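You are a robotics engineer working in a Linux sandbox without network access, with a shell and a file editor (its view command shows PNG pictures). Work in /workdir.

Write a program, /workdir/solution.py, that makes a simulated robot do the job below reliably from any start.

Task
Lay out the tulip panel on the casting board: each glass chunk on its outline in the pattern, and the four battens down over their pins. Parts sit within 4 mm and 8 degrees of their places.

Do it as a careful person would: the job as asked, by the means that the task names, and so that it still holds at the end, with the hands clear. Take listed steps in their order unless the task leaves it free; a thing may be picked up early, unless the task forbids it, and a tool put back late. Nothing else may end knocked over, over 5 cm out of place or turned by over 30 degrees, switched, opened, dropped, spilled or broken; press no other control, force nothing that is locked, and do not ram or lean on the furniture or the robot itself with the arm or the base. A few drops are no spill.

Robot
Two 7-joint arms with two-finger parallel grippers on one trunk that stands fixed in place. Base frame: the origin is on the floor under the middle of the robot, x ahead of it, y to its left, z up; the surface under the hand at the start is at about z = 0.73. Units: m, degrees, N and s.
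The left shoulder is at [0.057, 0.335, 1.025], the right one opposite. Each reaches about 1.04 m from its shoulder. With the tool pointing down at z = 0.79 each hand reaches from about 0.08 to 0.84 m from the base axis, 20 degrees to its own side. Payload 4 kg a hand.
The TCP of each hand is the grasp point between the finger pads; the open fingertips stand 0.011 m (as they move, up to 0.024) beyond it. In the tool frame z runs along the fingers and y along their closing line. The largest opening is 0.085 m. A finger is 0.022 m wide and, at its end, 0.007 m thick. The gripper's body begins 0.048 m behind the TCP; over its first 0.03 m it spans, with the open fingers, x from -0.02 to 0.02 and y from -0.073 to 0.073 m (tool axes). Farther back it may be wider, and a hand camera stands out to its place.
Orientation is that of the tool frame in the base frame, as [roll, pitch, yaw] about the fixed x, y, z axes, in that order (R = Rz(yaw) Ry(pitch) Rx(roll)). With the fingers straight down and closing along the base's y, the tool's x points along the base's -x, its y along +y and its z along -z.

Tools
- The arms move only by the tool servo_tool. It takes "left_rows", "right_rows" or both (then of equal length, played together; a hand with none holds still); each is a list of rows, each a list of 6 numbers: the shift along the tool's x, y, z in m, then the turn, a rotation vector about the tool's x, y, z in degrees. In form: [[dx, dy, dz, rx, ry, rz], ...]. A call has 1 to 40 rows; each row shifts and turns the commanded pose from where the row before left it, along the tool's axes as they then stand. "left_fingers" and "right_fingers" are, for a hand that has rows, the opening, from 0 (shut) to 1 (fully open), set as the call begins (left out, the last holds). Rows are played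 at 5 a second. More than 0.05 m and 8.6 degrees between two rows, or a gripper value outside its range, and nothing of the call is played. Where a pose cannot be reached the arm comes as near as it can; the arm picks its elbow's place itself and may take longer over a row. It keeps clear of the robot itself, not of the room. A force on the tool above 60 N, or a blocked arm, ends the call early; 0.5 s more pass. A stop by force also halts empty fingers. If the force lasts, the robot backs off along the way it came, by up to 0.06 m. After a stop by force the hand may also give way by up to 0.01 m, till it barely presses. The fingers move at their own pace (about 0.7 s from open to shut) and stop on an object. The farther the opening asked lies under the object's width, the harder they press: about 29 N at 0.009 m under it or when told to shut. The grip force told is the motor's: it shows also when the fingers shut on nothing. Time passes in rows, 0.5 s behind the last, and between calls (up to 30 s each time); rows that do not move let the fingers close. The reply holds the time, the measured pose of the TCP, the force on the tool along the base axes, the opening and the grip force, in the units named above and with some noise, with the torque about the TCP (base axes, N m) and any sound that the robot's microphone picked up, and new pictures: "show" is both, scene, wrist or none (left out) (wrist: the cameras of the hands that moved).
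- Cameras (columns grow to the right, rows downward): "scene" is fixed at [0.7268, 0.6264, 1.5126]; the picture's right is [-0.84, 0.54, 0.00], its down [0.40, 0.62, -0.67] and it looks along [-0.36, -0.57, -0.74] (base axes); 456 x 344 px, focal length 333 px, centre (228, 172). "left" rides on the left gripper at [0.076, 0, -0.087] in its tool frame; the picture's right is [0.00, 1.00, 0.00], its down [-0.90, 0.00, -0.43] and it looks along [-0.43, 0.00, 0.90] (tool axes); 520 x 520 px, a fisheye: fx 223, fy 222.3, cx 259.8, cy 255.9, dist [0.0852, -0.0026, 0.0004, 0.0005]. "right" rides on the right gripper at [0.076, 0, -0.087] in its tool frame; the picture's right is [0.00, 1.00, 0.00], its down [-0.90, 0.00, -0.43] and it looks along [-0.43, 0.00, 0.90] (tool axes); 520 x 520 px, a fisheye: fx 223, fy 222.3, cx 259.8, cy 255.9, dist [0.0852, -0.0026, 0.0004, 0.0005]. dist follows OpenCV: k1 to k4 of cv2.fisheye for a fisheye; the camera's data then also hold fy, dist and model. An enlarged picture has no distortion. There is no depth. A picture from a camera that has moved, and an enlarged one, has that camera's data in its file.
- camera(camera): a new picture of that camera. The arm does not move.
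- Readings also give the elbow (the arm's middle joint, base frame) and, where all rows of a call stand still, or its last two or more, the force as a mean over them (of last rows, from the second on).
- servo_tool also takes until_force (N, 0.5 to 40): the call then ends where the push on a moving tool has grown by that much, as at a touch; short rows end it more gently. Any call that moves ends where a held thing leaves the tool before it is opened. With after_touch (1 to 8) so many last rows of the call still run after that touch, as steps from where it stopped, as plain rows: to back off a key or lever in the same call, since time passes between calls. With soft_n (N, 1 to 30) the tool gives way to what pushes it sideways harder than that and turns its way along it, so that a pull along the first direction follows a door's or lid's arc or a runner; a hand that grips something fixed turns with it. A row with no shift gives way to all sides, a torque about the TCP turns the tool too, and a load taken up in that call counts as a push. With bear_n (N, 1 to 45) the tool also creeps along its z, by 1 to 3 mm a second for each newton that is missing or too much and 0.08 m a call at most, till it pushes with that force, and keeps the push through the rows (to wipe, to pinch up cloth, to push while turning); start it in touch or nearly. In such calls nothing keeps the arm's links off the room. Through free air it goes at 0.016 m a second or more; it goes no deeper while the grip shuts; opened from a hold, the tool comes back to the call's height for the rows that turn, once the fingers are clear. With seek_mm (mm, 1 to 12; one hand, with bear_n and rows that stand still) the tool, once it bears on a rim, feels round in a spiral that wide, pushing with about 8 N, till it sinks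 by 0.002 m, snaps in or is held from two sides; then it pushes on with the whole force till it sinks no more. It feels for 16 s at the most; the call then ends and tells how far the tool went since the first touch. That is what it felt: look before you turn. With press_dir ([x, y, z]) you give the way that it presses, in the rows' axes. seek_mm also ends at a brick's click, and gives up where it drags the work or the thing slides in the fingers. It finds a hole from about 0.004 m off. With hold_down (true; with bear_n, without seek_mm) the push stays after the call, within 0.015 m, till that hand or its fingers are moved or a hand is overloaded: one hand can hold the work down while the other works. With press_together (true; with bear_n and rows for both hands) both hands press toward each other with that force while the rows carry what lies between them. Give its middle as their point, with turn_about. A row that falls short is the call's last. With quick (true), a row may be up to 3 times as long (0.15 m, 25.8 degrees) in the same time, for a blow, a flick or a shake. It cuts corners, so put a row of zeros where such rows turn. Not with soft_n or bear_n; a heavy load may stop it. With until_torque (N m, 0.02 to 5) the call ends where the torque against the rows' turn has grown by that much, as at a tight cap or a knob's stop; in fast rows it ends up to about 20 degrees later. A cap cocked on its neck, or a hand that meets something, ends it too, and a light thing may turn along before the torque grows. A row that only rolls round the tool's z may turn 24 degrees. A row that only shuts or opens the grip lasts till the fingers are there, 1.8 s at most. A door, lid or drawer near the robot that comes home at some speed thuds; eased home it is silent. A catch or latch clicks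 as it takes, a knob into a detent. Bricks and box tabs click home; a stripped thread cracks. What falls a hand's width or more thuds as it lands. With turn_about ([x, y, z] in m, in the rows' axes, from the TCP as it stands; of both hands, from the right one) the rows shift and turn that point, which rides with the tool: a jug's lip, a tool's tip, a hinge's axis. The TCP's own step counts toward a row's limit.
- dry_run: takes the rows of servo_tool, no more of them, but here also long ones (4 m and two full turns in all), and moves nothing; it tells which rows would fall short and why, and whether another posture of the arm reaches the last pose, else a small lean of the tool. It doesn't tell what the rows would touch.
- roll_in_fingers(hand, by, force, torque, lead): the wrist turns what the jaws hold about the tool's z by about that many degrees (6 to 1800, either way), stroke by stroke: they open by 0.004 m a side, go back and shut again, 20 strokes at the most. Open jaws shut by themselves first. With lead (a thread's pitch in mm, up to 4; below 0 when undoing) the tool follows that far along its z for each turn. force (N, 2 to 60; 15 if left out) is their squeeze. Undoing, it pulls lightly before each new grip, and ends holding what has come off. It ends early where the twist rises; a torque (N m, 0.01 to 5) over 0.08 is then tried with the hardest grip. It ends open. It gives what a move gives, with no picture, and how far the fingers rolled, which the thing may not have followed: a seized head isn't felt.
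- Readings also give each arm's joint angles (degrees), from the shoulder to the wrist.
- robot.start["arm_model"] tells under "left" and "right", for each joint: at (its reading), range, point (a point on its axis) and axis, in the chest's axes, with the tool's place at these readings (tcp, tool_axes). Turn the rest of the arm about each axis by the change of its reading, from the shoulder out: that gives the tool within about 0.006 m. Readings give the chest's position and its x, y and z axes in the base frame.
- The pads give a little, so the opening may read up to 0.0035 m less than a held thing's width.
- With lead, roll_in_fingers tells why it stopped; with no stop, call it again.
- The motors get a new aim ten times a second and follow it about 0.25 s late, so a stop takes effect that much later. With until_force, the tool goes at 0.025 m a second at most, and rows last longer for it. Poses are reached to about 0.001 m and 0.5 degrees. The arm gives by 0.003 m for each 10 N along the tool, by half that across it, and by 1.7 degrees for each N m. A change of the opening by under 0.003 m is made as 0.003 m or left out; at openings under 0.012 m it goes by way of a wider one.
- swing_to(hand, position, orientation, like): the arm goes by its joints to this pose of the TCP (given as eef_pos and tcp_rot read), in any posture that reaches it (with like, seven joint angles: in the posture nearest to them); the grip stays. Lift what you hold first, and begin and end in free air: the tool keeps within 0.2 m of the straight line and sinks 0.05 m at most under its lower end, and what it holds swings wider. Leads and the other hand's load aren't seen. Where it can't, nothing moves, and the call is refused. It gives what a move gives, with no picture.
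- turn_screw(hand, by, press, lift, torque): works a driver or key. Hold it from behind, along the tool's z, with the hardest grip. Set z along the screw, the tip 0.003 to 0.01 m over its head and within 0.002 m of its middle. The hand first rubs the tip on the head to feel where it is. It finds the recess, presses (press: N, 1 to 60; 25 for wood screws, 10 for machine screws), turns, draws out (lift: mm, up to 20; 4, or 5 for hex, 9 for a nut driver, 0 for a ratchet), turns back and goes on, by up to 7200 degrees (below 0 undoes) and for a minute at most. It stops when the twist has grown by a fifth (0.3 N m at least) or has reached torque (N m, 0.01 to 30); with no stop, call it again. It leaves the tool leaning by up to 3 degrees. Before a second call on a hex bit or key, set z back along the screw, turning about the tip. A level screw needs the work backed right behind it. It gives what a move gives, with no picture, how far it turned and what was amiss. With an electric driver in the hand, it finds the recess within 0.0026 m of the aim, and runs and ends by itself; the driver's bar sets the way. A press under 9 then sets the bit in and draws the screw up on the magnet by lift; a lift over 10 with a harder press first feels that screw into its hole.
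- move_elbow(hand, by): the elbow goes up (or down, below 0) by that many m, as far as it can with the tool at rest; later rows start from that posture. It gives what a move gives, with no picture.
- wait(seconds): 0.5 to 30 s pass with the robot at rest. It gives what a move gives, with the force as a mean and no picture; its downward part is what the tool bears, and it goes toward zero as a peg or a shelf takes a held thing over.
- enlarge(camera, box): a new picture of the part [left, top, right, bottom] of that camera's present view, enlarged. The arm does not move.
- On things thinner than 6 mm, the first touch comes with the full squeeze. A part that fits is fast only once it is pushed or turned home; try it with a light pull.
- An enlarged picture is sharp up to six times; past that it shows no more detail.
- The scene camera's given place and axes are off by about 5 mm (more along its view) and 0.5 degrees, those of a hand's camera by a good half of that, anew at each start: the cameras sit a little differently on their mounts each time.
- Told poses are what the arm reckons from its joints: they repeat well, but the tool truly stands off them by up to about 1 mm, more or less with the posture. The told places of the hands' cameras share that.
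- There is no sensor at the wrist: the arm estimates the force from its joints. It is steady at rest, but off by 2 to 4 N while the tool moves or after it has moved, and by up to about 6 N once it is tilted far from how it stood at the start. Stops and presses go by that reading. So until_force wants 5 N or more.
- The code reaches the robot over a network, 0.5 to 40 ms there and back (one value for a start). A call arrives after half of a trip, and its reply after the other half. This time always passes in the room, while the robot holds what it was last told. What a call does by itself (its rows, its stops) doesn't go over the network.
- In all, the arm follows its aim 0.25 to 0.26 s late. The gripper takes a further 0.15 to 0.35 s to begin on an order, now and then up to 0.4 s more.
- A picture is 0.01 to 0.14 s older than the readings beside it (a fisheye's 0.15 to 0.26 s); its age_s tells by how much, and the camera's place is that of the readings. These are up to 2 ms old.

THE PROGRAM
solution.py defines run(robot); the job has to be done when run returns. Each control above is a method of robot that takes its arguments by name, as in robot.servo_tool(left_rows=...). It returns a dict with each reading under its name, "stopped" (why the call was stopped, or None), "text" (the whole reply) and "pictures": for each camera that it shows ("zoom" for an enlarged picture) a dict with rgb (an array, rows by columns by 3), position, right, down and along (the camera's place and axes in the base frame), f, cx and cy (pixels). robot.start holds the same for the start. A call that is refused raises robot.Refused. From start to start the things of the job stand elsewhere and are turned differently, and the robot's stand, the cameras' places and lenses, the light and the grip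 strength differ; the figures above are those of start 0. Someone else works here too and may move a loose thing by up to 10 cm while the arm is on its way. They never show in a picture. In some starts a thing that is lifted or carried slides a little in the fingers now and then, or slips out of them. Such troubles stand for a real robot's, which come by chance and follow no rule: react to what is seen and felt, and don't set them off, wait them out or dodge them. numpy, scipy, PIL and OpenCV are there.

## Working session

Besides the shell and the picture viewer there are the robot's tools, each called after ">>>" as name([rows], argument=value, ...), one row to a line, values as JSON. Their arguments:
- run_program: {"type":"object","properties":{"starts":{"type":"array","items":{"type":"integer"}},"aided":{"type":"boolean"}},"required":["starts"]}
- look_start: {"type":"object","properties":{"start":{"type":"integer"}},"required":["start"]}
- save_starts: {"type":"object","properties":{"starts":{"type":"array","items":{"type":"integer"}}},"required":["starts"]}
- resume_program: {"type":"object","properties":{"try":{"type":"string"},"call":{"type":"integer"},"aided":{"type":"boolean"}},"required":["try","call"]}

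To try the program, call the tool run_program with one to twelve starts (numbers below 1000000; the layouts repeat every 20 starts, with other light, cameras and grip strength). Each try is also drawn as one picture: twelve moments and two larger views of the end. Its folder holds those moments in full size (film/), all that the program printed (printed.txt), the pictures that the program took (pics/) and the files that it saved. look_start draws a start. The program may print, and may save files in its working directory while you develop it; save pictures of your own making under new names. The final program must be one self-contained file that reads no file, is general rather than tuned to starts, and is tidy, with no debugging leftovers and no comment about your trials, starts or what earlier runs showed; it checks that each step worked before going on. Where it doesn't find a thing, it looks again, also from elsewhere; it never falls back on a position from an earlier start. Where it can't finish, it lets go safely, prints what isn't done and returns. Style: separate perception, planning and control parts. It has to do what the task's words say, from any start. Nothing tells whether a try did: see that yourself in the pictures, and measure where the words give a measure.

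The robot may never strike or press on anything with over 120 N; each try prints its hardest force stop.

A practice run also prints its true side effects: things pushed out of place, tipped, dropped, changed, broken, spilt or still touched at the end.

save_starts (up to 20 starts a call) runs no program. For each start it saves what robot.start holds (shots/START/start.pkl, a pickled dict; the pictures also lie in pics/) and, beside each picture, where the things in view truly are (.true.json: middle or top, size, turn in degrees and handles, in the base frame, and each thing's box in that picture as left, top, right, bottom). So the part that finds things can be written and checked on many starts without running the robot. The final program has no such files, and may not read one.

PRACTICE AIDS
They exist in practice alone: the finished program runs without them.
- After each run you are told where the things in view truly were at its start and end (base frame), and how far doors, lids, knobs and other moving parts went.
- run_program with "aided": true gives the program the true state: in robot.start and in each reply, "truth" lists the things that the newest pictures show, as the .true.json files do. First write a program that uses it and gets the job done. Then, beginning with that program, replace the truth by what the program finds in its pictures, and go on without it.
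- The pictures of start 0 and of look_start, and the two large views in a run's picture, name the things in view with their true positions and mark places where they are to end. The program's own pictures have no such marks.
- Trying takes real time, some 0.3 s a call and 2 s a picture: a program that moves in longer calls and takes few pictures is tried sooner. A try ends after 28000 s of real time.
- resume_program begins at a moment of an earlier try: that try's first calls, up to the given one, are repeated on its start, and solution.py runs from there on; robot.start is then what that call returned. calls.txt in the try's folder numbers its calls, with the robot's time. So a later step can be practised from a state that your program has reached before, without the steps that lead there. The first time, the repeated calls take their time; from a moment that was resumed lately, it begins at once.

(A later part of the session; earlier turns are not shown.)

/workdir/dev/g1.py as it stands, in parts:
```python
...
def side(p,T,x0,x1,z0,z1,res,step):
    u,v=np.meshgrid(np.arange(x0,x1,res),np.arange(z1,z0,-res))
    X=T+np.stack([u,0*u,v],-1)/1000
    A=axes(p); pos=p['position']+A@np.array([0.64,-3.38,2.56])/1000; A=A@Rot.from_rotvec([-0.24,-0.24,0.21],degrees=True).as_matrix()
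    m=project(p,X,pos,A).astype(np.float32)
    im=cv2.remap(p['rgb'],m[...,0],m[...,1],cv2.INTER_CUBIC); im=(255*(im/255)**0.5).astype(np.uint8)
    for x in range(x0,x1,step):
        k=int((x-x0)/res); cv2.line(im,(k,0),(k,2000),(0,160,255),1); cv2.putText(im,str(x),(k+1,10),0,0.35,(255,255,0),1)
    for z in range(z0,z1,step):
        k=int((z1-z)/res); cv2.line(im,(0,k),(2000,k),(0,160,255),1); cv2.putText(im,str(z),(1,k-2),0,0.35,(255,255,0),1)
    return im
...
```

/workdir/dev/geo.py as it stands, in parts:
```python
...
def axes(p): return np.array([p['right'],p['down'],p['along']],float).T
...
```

View /workdir/view/a.png

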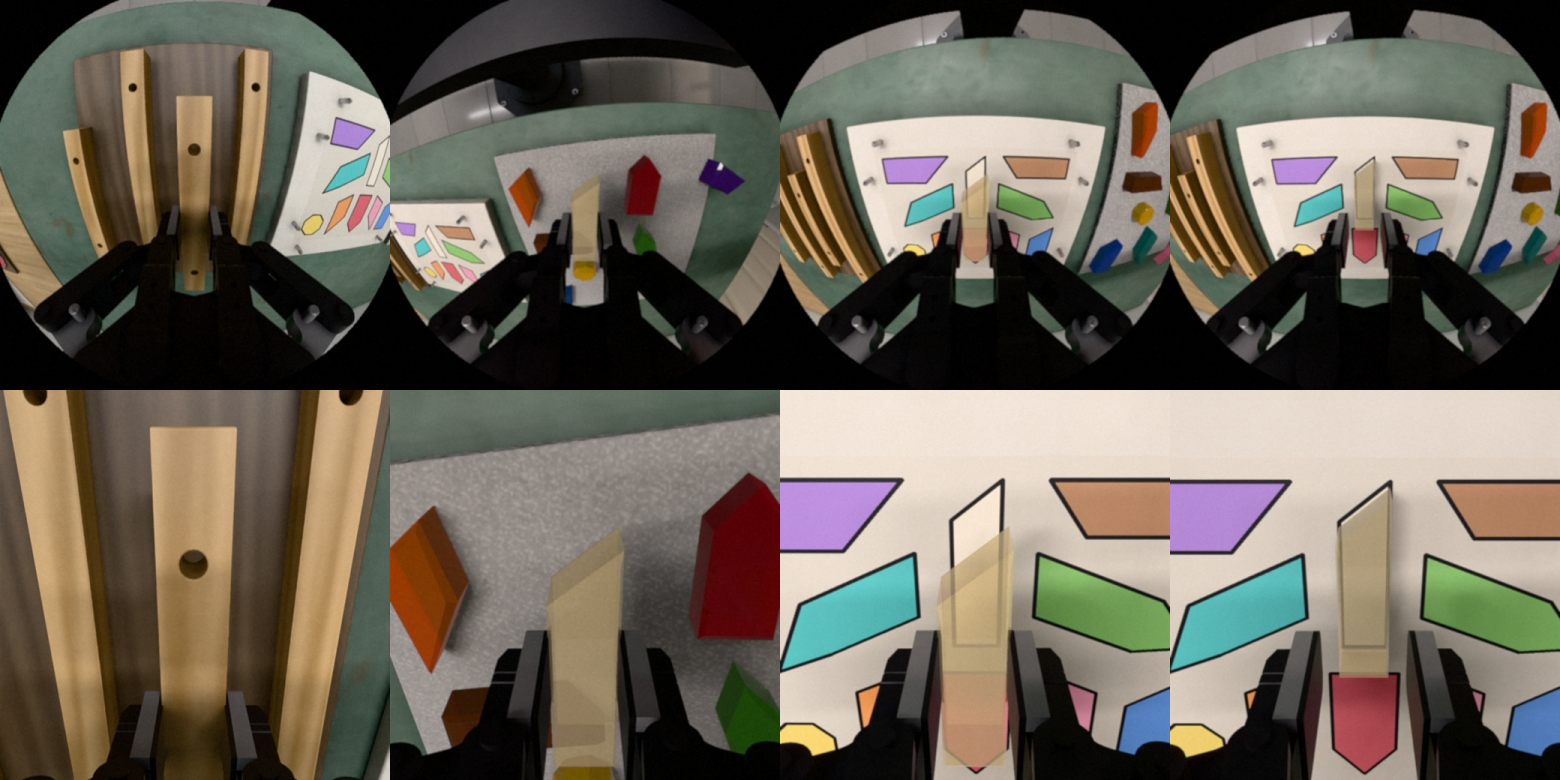

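```bash
mkdir -p /workdir/src && cd /workdir && cat > src/a_model.py <<'E'
"""Lay out the tulip panel: ten glass chunks on their outlines, then four battens over their pins.

The file has five parts: the shapes of the job, perception, planning, control, and the job itself.
Lengths are in metres and angles in radians unless a name says otherwise. A pose is a 4 x 4 matrix;
most helpers also take stacks of poses or points.
"""
from dataclasses import dataclass, field
from itertools import product

import cv2
import numpy as np
from scipy.optimize import least_squares
from scipy.spatial import ConvexHull
from scipy.spatial.transform import Rotation

MM = 0.001
DEG = np.pi / 180
UP = np.array([0.0, 0.0, 1.0])
HANDS = ("left", "right")


# ======================================================================================
# Shapes: poses, convex solids, the panel, its parts and the gripper
# ======================================================================================

def pose(position=(0, 0, 0), rotvec=(0, 0, 0)):
    """The pose, or stack of poses, with this origin and rotation vector."""
    position, rotvec = np.broadcast_arrays(np.asarray(position, float), np.asarray(rotvec, float))
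    out = np.zeros(position.shape[:-1] + (4, 4))
    turn = Rotation.from_rotvec(rotvec.reshape(-1, 3).copy()).as_matrix()
    out[..., :3, :3] = turn.reshape(position.shape + (3,))
    out[..., :3, 3] = position
    out[..., 3, 3] = 1
    return out


def frame(origin, x_axis, y_axis):
    """The pose whose x and y axes point (as nearly as they can) the given ways."""
    x_axis = unit(np.asarray(x_axis, float))
    z_axis = unit(np.cross(x_axis, y_axis))
    out = pose(origin)
    out[:3, :3] = np.column_stack([x_axis, np.cross(z_axis, x_axis), z_axis])
    return out


def inverse(poses):
    return np.linalg.inv(poses)


def carry(poses, points):
    """Points (n, 3) given in a frame, or in each of a stack of frames, in the outer frame."""
    return points @ np.swapaxes(poses[..., :3, :3], -1, -2) + poses[..., None, :3, 3]


def shifted(poses, offset):
    """The poses moved by an offset along the outer frame's axes."""
    out = np.array(poses)
    out[..., :3, 3] += offset
    return out


def turned(poses, rotvec):
    """The poses turned where they stand, about the outer frame's axes."""
    out = pose(rotvec=rotvec) @ poses
    out[..., :3, 3] = poses[..., :3, 3]
    return out


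def rotvec_of(poses):
    turn = poses[..., :3, :3]
    return Rotation.from_matrix(turn.reshape(-1, 3, 3)).as_rotvec().reshape(turn.shape[:-1])


def angle_between(a, b):
    return np.linalg.norm(rotvec_of(inverse(a) @ b), axis=-1)


def yaw_of(poses):
    return np.arctan2(poses[..., 1, 0], poses[..., 0, 0])


def unit(vectors):
    return vectors / np.maximum(np.linalg.norm(vectors, axis=-1, keepdims=True), 1e-12)


def wrapped(angle):
    return (angle + np.pi) % (2 * np.pi) - np.pi


def at_height(points, z):
    return np.column_stack([points, np.full(len(points), z)])


def rectangle(length, width):
    return np.array([(-1, -1), (1, -1), (1, 1), (-1, 1)]) * (length / 2, width / 2)


def along_polygon(corners, spacing, trim=0.0):
    """Evenly spaced points on an anticlockwise polygon's sides, with the outward normals."""
    points, normals = [], []
    for a, b in zip(corners, np.roll(corners, -1, 0)):
        length = np.linalg.norm(b - a)
        way = (b - a) / length
        count = max(2, int((length - 2 * trim) / spacing) + 1)
        points.append(a + np.linspace(trim, length - trim, count)[:, None] * way)
        normals.append(np.tile([way[1], -way[0]], (count, 1)))
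    return np.vstack(points), np.vstack(normals)


class Prism:
    """A convex solid: an anticlockwise polygon drawn out along z from `low` to `high`."""

    def __init__(self, outline, low, high):
        self.outline = outline = np.asarray(outline, float)
        n = len(outline)
        self.corners = np.vstack([at_height(outline, low), at_height(outline, high)])
        ways = unit(np.roll(outline, -1, 0) - outline)
        sides = at_height(ways[:, ::-1] * (1, -1), 0)
        self.normals = np.vstack([sides, -UP, UP])
        self.offsets = (self.corners @ self.normals.T).max(0)
        # Each edge as (corner, corner, face, face).
        self.edges = np.array([edge for i, j in zip(range(n), np.roll(range(n), -1)) for edge in
                               ((i, j, i, n), (n + i, n + j, i, n + 1), (j, n + j, i, j))])
        # Planes that touch the edges keep `distance` from shrinking round sharp corners.
        bevels = unit(self.normals[self.edges[:, 2]] + self.normals[self.edges[:, 3]])
        self._planes = np.vstack([self.normals, bevels])
        self._reach = (self.corners @ self._planes.T).max(0)

    def distance(self, points):
        """How far the points lie outside (below zero: inside); never more than the true gap."""
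        return (points @ self._planes.T - self._reach).max(-1)

    def edge_points(self, spacing):
        ends = self.corners[self.edges[:, :2]]
        return np.vstack([np.linspace(a, b, int(np.linalg.norm(b - a) / spacing) + 2)
                          for a, b in ends])

    def hides(self, eye, points, margin):
        """Which of the points lie behind or in the solid, grown by `margin`, seen from `eye`."""
        start = self._planes @ eye - self._reach - margin
        rate = (points - eye) @ self._planes.T
        crossing = -start / np.where(np.abs(rate) < 1e-12, 1e-12, rate)
        enters = np.where(rate < 0, crossing, 0).max(-1)
        leaves = np.where(rate >= 0, crossing, 1).min(-1)
        return enters < leaves


def box(x_range, y_range, z_range):
    (x0, x1), (y0, y1) = sorted(x_range), sorted(y_range)
    return Prism([(x0, y0), (x1, y0), (x1, y1), (x0, y1)], *sorted(z_range))


# The panel. The board's frame has its origin in the middle of the top face and the tulip upright
# along y. The outlines are in millimetres.
OUTLINES = {
    "pink": [(-31, 12), (-31, 48), (-57, 78), (-57, 24)],
    "orange": [(31, 12), (57, 24), (57, 78), (31, 48)],
    "red": [(-16, 12), (16, 12), (16, 60), (0, 78), (-16, 60)],
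    "blue": [(-102, 14), (-72, 32), (-72, 78), (-102, 78)],
    "yellow": [(88 + 17.5 * np.cos(a), 60 + 17.5 * np.sin(a))
               for a in np.arange(22.5, 360, 45) * DEG],
    "cream": [(-10, -78), (10, -62), (10, -3), (-10, -3)],
    "green": [(-25, -48), (-25, -18), (-70, 0), (-98, -2), (-80, -26)],
    "teal": [(25, -48), (76, -24), (92, 12), (66, 2), (25, -18)],
    "brown": [(-102, -78), (-28, -78), (-44, -55), (-102, -55)],
    "purple": [(28, -78), (102, -78), (102, -49), (54, -49)],
}
TABLE_Z = 0.73
TRAY_HEIGHT = 10 * MM
BOARD_HEIGHT = 18 * MM
BOARD = Prism(rectangle(288 * MM, 236 * MM), -BOARD_HEIGHT, 0)
PIN_HEIGHT = 16 * MM
PIN = Prism(rectangle(6 * MM, 6 * MM), 0, PIN_HEIGHT)
GLASS_HEIGHT = 22 * MM
BATTEN_WIDTH, BATTEN_HEIGHT, HOLE_RADIUS = 20 * MM, 24 * MM, 3.75 * MM


class Kind:
    """A sort of part. Its frame sits at its centre of mass, with z up as it lies on the board."""

    def __init__(self, name, colour, outline, height, places, symmetries=(), holes=()):
        self.name, self.colour, self.height = name, colour, height
        self.solid = Prism(outline, -height / 2, height / 2)
        self.places = [shifted(place, UP * height / 2) for place in places]
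        self.symmetries = pose(rotvec=[(0, 0, 0), *symmetries])
        self.holes = np.array(holes, float).reshape(-1, 3)
        self.is_batten = len(holes) > 0
        self.radius = np.linalg.norm(self.solid.corners, axis=1).max()

    def nearest_alike(self, lies, other):
        """Of the poses that look the same as `lies`, the one turned most like `other`."""
        alike = lies @ self.symmetries
        return alike[np.argmin(angle_between(alike, other))]

    def apart(self, a, b):
        """The distance and the angle between two poses of the part."""
        return np.linalg.norm(a[:3, 3] - b[:3, 3]), angle_between(self.nearest_alike(a, b), b)


def glass_kind(colour):
    outline = np.array(OUTLINES[colour], float)
    moments = cv2.moments(outline.astype(np.float32))
    centre = np.array([moments["m10"], moments["m01"]]) / moments["m00"]
    symmetries = []
    if colour == "yellow":
        symmetries = [UP * a for a in np.arange(45, 360, 45) * DEG]
        symmetries += [(np.pi * np.cos(a), np.pi * np.sin(a), 0) for a in np.arange(8) * np.pi / 8]
    elif colour == "red":
        symmetries = [(0, np.pi, 0)]
    return Kind(colour + " chunk", colour, (outline - centre) * MM, GLASS_HEIGHT,
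                [pose([*centre * MM, 0])], symmetries)


def batten_kind(name, length, hole, middle, yaw):
    places = [pose(side * np.array([*middle, 0]), UP * yaw) for side in (1, -1)]
    return Kind(name, "wood", rectangle(length, BATTEN_WIDTH), BATTEN_HEIGHT, places,
                np.eye(3) * np.pi, [(-hole, 0, 0), (hole, 0, 0)])


CHUNKS = [glass_kind(colour) for colour in OUTLINES]
BATTENS = [batten_kind("long batten", 264 * MM, 100 * MM, (0, 97 * MM), 0),
           batten_kind("short batten", 172 * MM, 55 * MM, (122 * MM, 0), np.pi / 2)]
PIN_FEET = np.vstack([carry(place, kind.holes) * (1, 1, 0)
                      for kind in BATTENS for place in kind.places])

# The gripper, in the tool frame.
FULL_OPENING = 85.3 * MM
PAD_WIDTH, PAD_LENGTH, PAD_THICKNESS = 22 * MM, 37 * MM, 7.5 * MM
CAMERA_ON_TOOL = frame((0.076, 0, -0.087), (0, 1, 0), (-0.902, 0, -0.431))


def tip_reach(opening):
    """How far the fingertips stand beyond the TCP: they swing on links."""
    link = 57.2 * MM
    return 24 * MM - link * (1 - np.sqrt(1 - (opening / 2 / link - 0.092) ** 2))


def gripper_solids(opening):
    """The fingers (four boxes a side, from the tip back) and the rest of the hand, as boxes."""
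    tip, inner = tip_reach(opening), opening / 2
    fingers = []
    for side in (-1, 1):
        for half_width, y0, y1, z0, z1 in ((11, 0, 7.5, 0, 38), (8, 7, 13.2, 5.8, 40),
                                           (15, 0, 22, 39, 46), (19, -2, 38, 44, 74)):
            fingers.append(box((-half_width * MM, half_width * MM),
                               (side * (inner + y0 * MM), side * (inner + y1 * MM)),
                               (tip - z0 * MM, tip - z1 * MM)))
    body = [box(*np.array(ranges) * MM) for ranges in (
        [(-20, 20), (-73, 73), (-100, -48)], [(-55, 38), (-40, 40), (-145, -82)],
        [(38, 101), (-18, 18), (-125, -80)], [(-46, 88), (-50, 50), (-180, -140)],
        [(-46, 46), (-46, 46), (-330, -180)])]
    return fingers, body
E
cat > src/b_view.py <<'E'


# ======================================================================================
# Perception
# ======================================================================================

class View:
    """One picture of a hand's camera, with its lens and its place in the base frame."""

    def __init__(self, picture, tool, opening, camera):
        self.rgb = picture["rgb"]
        self.size = np.array(self.rgb.shape[1::-1])
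        self.focal = np.array([picture["f"], picture.get("fy", picture["f"])])
        self.centre = np.array([picture["cx"], picture["cy"]])
        self.bend = picture["dist"] if picture.get("model") == "fisheye" else None
        self.told = frame(picture["position"], picture["right"], picture["down"])
        self.tool, self.opening, self.camera = tool, opening, camera
        self.cache = {}

    @property
    def pose(self):
        return self.told @ self.camera.mount

    @property
    def eye(self):
        return self.pose[:3, 3]

    def _stretch(self, angle):
        return 1 + angle ** 2 * np.polyval(self.bend[::-1], angle ** 2)

    def project(self, points):
        own = (points - self.eye) @ self.pose[:3, :3]
        if self.bend is None:
            return own[..., :2] / np.maximum(own[..., 2:], 1e-3) * self.focal + self.centre
        off = np.maximum(np.linalg.norm(own[..., :2], axis=-1, keepdims=True), 1e-9)
        angle = np.arctan2(off, own[..., 2:])
        return own[..., :2] / off * angle * self._stretch(angle) * self.focal + self.centre

    def rays(self, pixels):
        flat = (pixels - self.centre) / self.focal
        if self.bend is None:
            own = np.concatenate([flat, np.ones_like(flat[..., :1])], -1)
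        else:
            off = angle = np.maximum(np.linalg.norm(flat, axis=-1, keepdims=True), 1e-9)
            for _ in range(10):
                angle = off / self._stretch(angle)
            own = np.concatenate([flat / off * np.sin(angle), np.cos(angle)], -1)
        return unit(own) @ self.pose[:3, :3].T

    def on_level(self, pixels, z):
        """Where the sight lines through the pixels meet the height z."""
        rays = self.rays(pixels)
        return self.eye + rays * (z - self.eye[2]) / np.minimum(rays[..., 2:], -1e-3)

    def pixel_size(self, point):
        return np.linalg.norm(point - self.eye) / self.focal[0]

    def shadow(self, points):
        """The mask of the convex hull of the points, as seen in this picture."""
        mask = np.zeros(self.rgb.shape[:2], np.uint8)
        pixels = np.clip(self.project(points), -2000, 2000)
        cv2.fillConvexPoly(mask, cv2.convexHull(np.round(pixels).astype(np.int32)), 1)
        return mask

    @property
    def clear(self):
        """1 where the picture shows the room; 0 on the hand itself and outside the lens's circle."""
        if "clear" not in self.cache:
            fingers, body = gripper_solids(self.opening)
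            blocked = np.zeros(self.rgb.shape[:2], np.uint8)
            for solid in fingers + body[:1]:
                blocked |= self.shadow(carry(self.tool, solid.edge_points(10 * MM)))
            rim = 2 * round(self.focal[0] / 150) + 1
            blocked = cv2.dilate(blocked, np.ones((rim, rim), np.uint8))
            if self.bend is not None:
                rows, columns = np.indices(blocked.shape)
                blocked |= np.hypot(columns - self.centre[0], rows - self.centre[1]) > 252
            self.cache["clear"] = 1 - blocked.astype(np.float32)
        return self.cache["clear"]

    def shows(self, points):
        return sample(self.clear, self.project(points)) > 0.99


@dataclass
class Camera:
    """What is learnt about a hand's camera: how it sits on its mount, and what white looks like."""
    mount: np.ndarray = field(default_factory=pose)
    white: np.ndarray = field(default_factory=lambda: np.ones(3))


def sample(image, pixels):
    """The image's values at sub-pixel places; zero outside it."""
    grid = pixels.reshape(-1, pixels.shape[-2] if pixels.ndim > 2 else 1, 2).astype(np.float32)
    values = cv2.remap(image, grid, None, cv2.INTER_LINEAR)
    return values.reshape(pixels.shape[:-1] + image.shape[2:])


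def peak_places(response):
    """The sub-sample place and the height of the highest peak in each row."""
    rows = np.arange(len(response))
    best = np.clip(response.argmax(1), 1, response.shape[1] - 2)
    before, top, after = (response[rows, best + k] for k in (-1, 0, 1))
    curve = np.minimum(before - 2 * top + after, -1e-9)
    is_peak = (top >= before) & (top >= after)
    return best + np.clip((before - after) / (2 * curve), -1, 1), np.where(is_peak, top, 0)


def level_grid(low, high, step, z):
    """The middles of the cells of a level map, as (rows along y, columns along x, 3)."""
    x, y = np.meshgrid(np.arange(low[0], high[0], step), np.arange(low[1], high[1], step))
    return np.dstack([x, y, np.full_like(x, z)])


# ---- The casting board ----------------------------------------------------------------

WORK_AREA = np.array([(0.12, -0.80), (0.95, 0.70)])
PRINT_COLOURS = {"red": (225, 110, 125), "pink": (240, 170, 195), "orange": (240, 165, 105),
                 "blue": (100, 150, 225), "yellow": (235, 210, 110), "green": (150, 210, 125),
                 "teal": (110, 205, 205), "cream": (235, 230, 210), "brown": (200, 150, 120),
                 "purple": (185, 150, 225)}


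def search_board(view):
    """The rough pose of the board, from matching its print in all turns, and how well it fits."""
    step = 4 * MM

    def features(rgb):
        rgb = cv2.GaussianBlur(rgb.astype(np.float32), (0, 0), 1.0) + 10
        total = rgb.sum(2)
        return np.dstack([(rgb[..., 0] - rgb[..., 1]) / total, (rgb[..., 2] - rgb[..., 1]) / total,
                          0.08 * np.log(total)])

    grid = level_grid(*WORK_AREA, step, TABLE_Z + BOARD_HEIGHT)
    seen = features(sample(view.rgb, view.project(grid)))
    half = 30
    best = (-1.0, None)
    for yaw in np.arange(0, 360, 5) * DEG:
        drawn = np.full((2 * half + 1, 2 * half + 1, 3), 222, np.uint8)
        for colour, outline in OUTLINES.items():
            corners = carry(pose(rotvec=UP * yaw), at_height(outline, 0))[:, :2] * MM / step + half
            cv2.fillConvexPoly(drawn, np.round(corners * 16).astype(np.int32),
                               PRINT_COLOURS[colour], cv2.LINE_AA, 4)
        match = cv2.matchTemplate(seen, features(drawn)[3:-3, 3:-3], cv2.TM_CCOEFF_NORMED)
        row, column = np.unravel_index(match.argmax(), match.shape)
        if match[row, column] > best[0]:
            best = (match[row, column], pose(grid[row + half - 3, column + half - 3], UP * yaw))
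    return best[1], best[0]


def board_marks():
    """Points on the printed lines and on the rim of the board, with their normals."""
    printed = [along_polygon(np.array(o) * MM, 5 * MM, 3.5 * MM) for o in OUTLINES.values()]
    rim = along_polygon(BOARD.outline, 5 * MM, 8 * MM)
    points, normals = (at_height(np.vstack([m[k] for m in printed + [rim]]), 0) for k in (0, 1))
    return points, normals, np.arange(len(points)) >= len(points) - len(rim[0])


MARK_POINTS, MARK_NORMALS, MARK_ON_RIM = board_marks()


def find_marks(view, board, usable, reach):
    """Look across each usable mark for its dark line or its edge; gives indices and sight lines."""
    step, side = 0.2 * MM, 9
    count = int(reach / step) + side + 2
    across = np.arange(-count, count + 1) * step
    index = np.flatnonzero(usable)
    lines = MARK_POINTS[index, None] + across[:, None] * MARK_NORMALS[index, None]
    pixels = view.project(carry(board, lines))
    bright = sample(view.rgb.max(2).astype(np.float32), pixels)
    bright = cv2.GaussianBlur(bright, (11, 1), 1.5)
    inner, middle, outer = bright[:, :-2 * side], bright[:, side:-side], bright[:, 2 * side:]
    line = np.minimum(inner, outer) - middle
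    edge = bright[:, side - 3:-side - 3] - bright[:, side + 3:3 - side]
    place, height = peak_places(np.where(MARK_ON_RIM[index, None], 2 * edge, line))
    found = (height > 0.12 * bright.max(1) + 4) & (sample(view.clear, pixels).min(1) > 0.99)
    index, offset = index[found], (place[found] + side - count) * step
    spots = carry(board, MARK_POINTS[index] + offset[:, None] * MARK_NORMALS[index])
    return index, unit(spots - view.eye)


def track_board(view, board, covers=(), reaches=(5 * MM, 2 * MM, 1.2 * MM), level=True):
    """The board's pose as this view sees it, from a guess a few millimetres off; or None.

    `covers` are (solid, pose) pairs that may hide marks. With `level` the guess's height and tilt
    are trusted about as far as the arm's readings are.
    """
    spots = carry(board, MARK_POINTS)
    usable = view.shows(spots)
    eye = carry(inverse(board), view.eye[None])[0]
    usable &= ~MARK_ON_RIM | (((MARK_POINTS - eye) * MARK_NORMALS).sum(1) > 0)
    usable &= unit(eye - MARK_POINTS)[:, 2] > 0.45
    for solid, lies in [*covers, *((PIN, board @ pose(foot)) for foot in PIN_FEET)]:
        local = carry(inverse(lies), np.vstack([view.eye, spots]))
        usable &= ~solid.hides(local[0], local[1:], 3 * MM)
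    if usable.sum() < 30:
        return None
    stiffness = np.array([0.02, 0.02, 1, 0.3, 0.3, 0.01]) * (0.25 if level else 0.01)
    scale = np.array([MM] * 3 + [0.005] * 3)
    change = np.zeros(6)

    def moved(x):
        return board @ pose(x[:3] * scale[:3], x[3:] * scale[3:])

    for reach in reaches:
        index, rays = find_marks(view, moved(change), usable, reach)
        if len(index) < 25:
            return None

        def misses(x):
            back = inverse(moved(x))
            start, ways = carry(back, view.eye[None]), rays @ back[:3, :3].T
            hits = start - ways * start[:, 2:] / ways[:, 2:]
            return ((hits - MARK_POINTS[index]) * MARK_NORMALS[index]).sum(1) / MM

        change = least_squares(lambda x: np.r_[misses(x), stiffness * x], change,
                               loss="cauchy", f_scale=reach / MM / 4, max_nfev=15).x
    good = index[np.abs(misses(change)) < 0.5]
    spread = np.linalg.eigvalsh(MARK_NORMALS[good, :2].T @ MARK_NORMALS[good, :2])[0]
    if len(good) < 0.5 * usable.sum() or spread < 6:
        return None
    return moved(change)


def paper_white(view, board):
    """The colour of the bare paper in this view, scaled to a mean of 1."""
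    spots = carry(board, along_polygon(rectangle(0.226, 0.176), 5 * MM)[0] @ np.eye(2, 3))
    colours = sample(view.rgb, view.project(spots[view.shows(spots)])).astype(float)
    white = np.median(colours / np.maximum(colours.mean(1, keepdims=True), 1), axis=0)
    return white / white.mean()


def fit_mount(views, boards):
    """The camera's error on its mount and the board's pose, from sightings in several postures."""
    in_camera = np.array([inverse(view.pose) @ board for view, board in zip(views, boards)])
    told = np.array([view.told for view in views])

    def unpack(x):
        board = pose([*boards[0][:2, 3] + x[6:8] * MM, TABLE_Z + BOARD_HEIGHT + x[8] * MM],
                     UP * (yaw_of(boards[0]) + x[9] * DEG))
        return pose(x[:3] * MM, x[3:6] * DEG), board

    def misses(x):
        mount, board = unpack(x)
        error = inverse(told @ mount) @ board @ inverse(in_camera)
        return np.r_[error[:, :3, 3].ravel() / (0.4 * MM), rotvec_of(error).ravel() / (0.1 * DEG),
                     x[:3] / 3, x[3:6] / 0.4, x[8] / 0.7]

    return unpack(least_squares(misses, np.zeros(10), loss="soft_l1", f_scale=2).x)
E
cat > dev/lib.py <<'E'
import glob,types,pickle,json,sys,time
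import numpy as np, cv2
np.set_printoptions(precision=2,suppress=True,linewidth=170)
def source(): return ''.join(open(f).read() for f in sorted(glob.glob('/workdir/src/*.py')))
open('/workdir/dev/sol.py','w').write(source())
sys.path.insert(0,'/workdir/dev')
import sol as S
from scipy.spatial.transform import Rotation as Rot
def tool_of(r,h): return S.pose(r[h+'_eef_pos'],Rot.from_euler('xyz',r[h+'_tcp_rot'],degrees=True).as_rotvec())
def mkview(r,h,cam,key=None,rr=None):
    rr=rr or r
    return S.View(r['pictures'][key or h],tool_of(rr,h),rr[h+'_grip_width'],cam)
def truth(s):
    T={}
    for cam in ['scene','left','right']:
        for t in json.load(open(f'/workdir/shots/{s%20}/pics/000_{cam}.true.json'))['things']: T[(t['name'],tuple(t['centre']))]=t
    return list(T.values())
def grid(ims,cols):
    ims=list(ims)
    while len(ims)%cols: ims.append(np.zeros_like(ims[0]))
    return np.vstack([np.hstack(ims[i:i+cols]) for i in range(0,len(ims),cols)])
def save(name,im): cv2.imwrite('/workdir/view/'+name+'.png',np.ascontiguousarray(im[...,::-1]))
E
cat > dev/t_board.py <<'E'
from lib import *
for s in range(20):
    d=pickle.load(open(f'/workdir/shots/{s}/start.pkl','rb'))
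    tb=[t for t in truth(s) if t['name']=='casting board'][0]
    for h in ('left','right'):
        v=mkview(d,h,S.Camera()); t=time.time()
        b,sc=S.search_board(v); t1=time.time()
        b2=S.track_board(v,b,reaches=(0.007,0.003,0.0015))
        f=lambda b:None if b is None else ((b[:3,3]-tb['centre'])*1000,round(float(np.degrees(S.wrapped(S.yaw_of(b)-np.radians(tb['yaw'])))),1))
        print(s,h,round(float(sc),2),f(b),f(b2),S.paper_white(v,b),round(t1-t,2),round(time.time()-t1,2))
L=pickle.load(open('/workdir/runs/005_start0/log.pkl','rb'))
B=S.pose([0.429,-0.07,0.748],[0,0,np.radians(-93.8)])
for h in ('right','left'):
  for key in (h,'zoom'):
    cam=S.Camera(); V=[];Bs=[]
    for i,(t,r) in enumerate(L):
        if t=='boardzoom' and h in L[i-1][1]['pictures']:
            v=mkview(r if key=='zoom' else L[i-1][1],h,cam,key,L[i-1][1]); b=S.track_board(v,B,level=False)
            if key==h: x=S.inverse(v.tool)@v.told; print(x[:3,3]*1000,np.degrees(S.rotvec_of(S.inverse(S.CAMERA_ON_TOOL)@x)))
            if b is not None: V.append(v);Bs.append(b)
    m,b=S.fit_mount(V,Bs); print(h,key,len(V),m[:3,3]*1000,np.degrees(S.rotvec_of(m)),b[:3,3]*1000,np.degrees(S.yaw_of(b)))
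    cam.mount=m
    print(np.array([np.r_[(x[:3,3]-b[:3,3])*1000,np.degrees(S.rotvec_of(S.inverse(b)@x))] for x in [S.track_board(v,b) for v in V]]).std(0))
E
cd dev && python3 t_board.py
```

```text
0 left 0.96 (array([-1., -2.,  1.]), -1.0) None [1.06 1.   0.94] 5.2 0.3
0 right 0.96 (array([-5.,  2.,  1.]), -1.0) (array([-4.15, -0.15,  0.13]), -0.1) [1.03 1.01 0.96] 5.5 0.2
1 left 0.96 (array([-7., -5.,  1.]), -1.0) None [1.04 1.   0.97] 5.33 0.18
1 right 0.96 (array([ 1., -1.,  1.]), -1.0) (array([-1.72, -3.26,  5.59]), -0.3) [1.03 1.   0.97] 4.92 0.14
2 left 0.96 (array([-2., -1.,  1.]), -1.0) None [1.04 1.01 0.95] 5.11 0.14
2 right 0.96 (array([-2.,  3.,  1.]), -1.0) None [1.05 1.   0.95] 4.94 0.16
3 left 0.95 (array([0., 3., 1.]), 2.0) None [1.1  1.02 0.88] 5.28 0.17
3 right 0.94 (array([4., 3., 1.]), -3.0) None [1.09 1.02 0.89] 5.11 0.15
4 left 0.97 (array([-3., -4.,  1.]), 0.0) None [1.05 1.   0.94] 5.38 0.19
4 right 0.97 (array([1., 4., 1.]), 0.0) None [1.05 0.99 0.96] 5.43 0.17
5 left 0.96 (array([-1.,  1.,  1.]), 2.0) None [1.04 1.   0.96] 5.39 0.17
5 right 0.95 (array([-5.,  1.,  1.]), -3.0) None [1.06 1.   0.94] 5.22 0.16
6 left 0.95 (array([-2.,  1.,  1.]), 1.0) None [0.99 1.01 1.  ] 5.44 0.16
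6 right 0.96 (array([ 6., -3.,  1.]), 1.0) None [0.99 1.01 1.  ] 5.13 0.15
7 left 0.96 (array([-3., -6.,  1.]), 1.0) None [1.03 1.01 0.96] 5.33 0.16
7 right 0.97 (array([-3., -6.,  1.]), 1.0) (array([-3.74, -4.73,  1.85]), 0.6) [1.03 1.02 0.95] 5.31 0.15
8 left 0.96 (array([ 3., -1.,  1.]), -1.0) None [1.07 1.   0.93] 5.14 0.1
8 right 0.95 (array([-1., -1.,  1.]), -1.0) (array([-1.03, -1.52, -1.39]), 0.5) [1.05 0.99 0.96] 5.1 0.22
9 left 0.55 (array([-1., -5.,  1.]), -3.0) None [1.01 1.01 0.98] 5.68 0.17
9 right 0.95 (array([-1., -1.,  1.]), 2.0) None [1.04 1.02 0.95] 6.01 0.18
10 left 0.95 (array([-7., -3.,  1.]), -2.0) None [1.06 0.99 0.96] 5.31 0.16
10 right 0.93 (array([-3.,  1.,  1.]), -2.0) None [1.   1.   0.99] 5.2 0.16
11 left 0.96 (array([-4.,  1.,  1.]), 0.0) None [1.05 1.   0.95] 5.38 0.16
11 right 0.96 (array([-4.,  1.,  1.]), 0.0) None [1.09 0.99 0.92] 5.33 0.17
12 left 0.85 (array([6., 3., 1.]), -1.0) (array([ 1.42,  0.78, -0.5 ]), 0.5) [1.09 1.   0.91] 5.34 0.15
12 right 0.95 (array([ 2., -1.,  1.]), -1.0) None [1.07 1.01 0.92] 5.07 0.16
13 left 0.96 (array([-2., -8.,  1.]), 2.0) None [1.03 1.   0.97] 5.27 0.16
13 right 0.95 (array([2., 4., 1.]), 2.0) None [0.96 1.02 1.02] 5.25 0.19
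14 left 0.97 (array([-2., -2.,  1.]), 0.0) (array([-0.76, -1.3 ,  0.97]), -0.1) [1.05 1.01 0.94] 5.16 0.1
14 right 0.97 (array([-2.,  2.,  1.]), 0.0) (array([-2.14,  0.55,  3.19]), 0.3) [1.02 1.01 0.97] 3.88 0.09
15 left 0.96 (array([-4.,  0.,  1.]), 1.0) (array([-3.29, -0.03, -0.83]), -0.2) [1.07 1.   0.93] 4.25 0.1
15 right 0.95 (array([-4.,  4.,  1.]), 1.0) None [1.04 1.   0.96] 3.97 0.09
16 left 0.95 (array([2., 3., 1.]), 1.0) None [1.08 1.   0.93] 3.78 0.09
16 right 0.96 (array([-2., -5.,  1.]), 1.0) (array([-1.9 , -2.11, -6.39]), -0.5) [1.09 0.99 0.92] 4.23 0.16
17 left 0.94 (array([2., 5., 1.]), 1.0) None [1.06 1.   0.94] 4.73 0.1
17 right 0.97 (array([-2.,  1.,  1.]), 1.0) None [1.03 1.   0.97] 4.89 0.15
18 left 0.95 (array([ 0., -1.,  1.]), -2.0) None [1.03 1.01 0.96] 4.51 0.09
18 right 0.95 (array([0., 3., 1.]), -2.0) (array([-0.89,  1.02,  1.67]), -0.4) [1.06 1.   0.94] 4.04 0.14
19 left 0.96 (array([2., 2., 1.]), 1.0) None [1.09 1.   0.91] 4.72 0.16
19 right 0.95 (array([-2.,  2.,  1.]), 1.0) None [1.06 1.01 0.93] 5.01 0.15
[ 76.46   0.09 -87.39] [-0.01  0.01 -0.05]
[ 75.76   0.37 -87.2 ] [-0.01 -0.04 -0.07]
[ 76.67   0.39 -87.2 ] [-0.01  0.07 -0.02]
[ 76.75   0.15 -87.31] [ 0.09  0.03 -0.07]
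[ 76.99  -0.3  -87.25] [ 0.06  0.03 -0.07]
[ 76.17  -0.3  -87.5 ] [ 0.07 -0.03 -0.05]
[ 76.9   -0.02 -87.1 ] [ 0.06  0.07 -0.01]
[ 76.55  -0.18 -87.23] [ 0.03  0.11 -0.04]
[ 76.42   0.24 -87.17] [ 0.    0.05 -0.  ]
[ 76.64   0.1  -87.52] [0.01 0.   0.01]
[ 76.55   0.35 -87.57] [-0.02 -0.02 -0.03]
[ 76.26   0.3  -87.43] [-0.04 -0.02 -0.06]
[ 76.54   0.55 -87.08] [-0.03 -0.02 -0.05]
right right 13 [ 0.45  3.35 -0.73] [-0.02  0.05 -0.28] [427.84 -69.83 749.44] -93.82406071926928
[0.64 0.59 0.34 0.2  0.15 0.09]
right zoom 13 [ 0.29  1.98 -0.63] [-0.3  -0.01 -0.18] [427.84 -69.79 749.36] -93.91646945703
[0.51 0.42 0.69 0.36 0.27 0.08]
[ 76.94  -0.29 -86.28] [0.03 0.   0.01]
[ 77.    -0.19 -86.63] [-0.01  0.06 -0.07]
[ 76.44  -0.84 -86.43] [-0.03  0.08 -0.02]
[ 76.25  -1.12 -86.49] [ 0.03  0.07 -0.05]
[ 76.02  -0.87 -86.32] [ 0.04  0.05 -0.09]
[ 76.33  -0.69 -86.47] [ 0.06  0.05 -0.09]
[ 76.23  -1.11 -86.62] [ 0.06  0.09 -0.06]
[ 76.05  -1.13 -86.5 ] [ 0.1   0.08 -0.01]
[ 76.95  -0.7  -86.4 ] [-0.04  0.02 -0.08]
left left 9 [ 1.49 -1.69 -0.03] [ 0.08 -0.31 -0.09] [427.78 -69.6  749.03] -93.63972310940238
[0.59 0.42 0.38 0.18 0.12 0.06]
left zoom 9 [ 0.45 -3.26  0.12] [-0.22 -0.33  0.06] [426.93 -70.23 748.68] -93.79326059032174
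[0.43 0.52 0.45 0.13 0.11 0.05]
```

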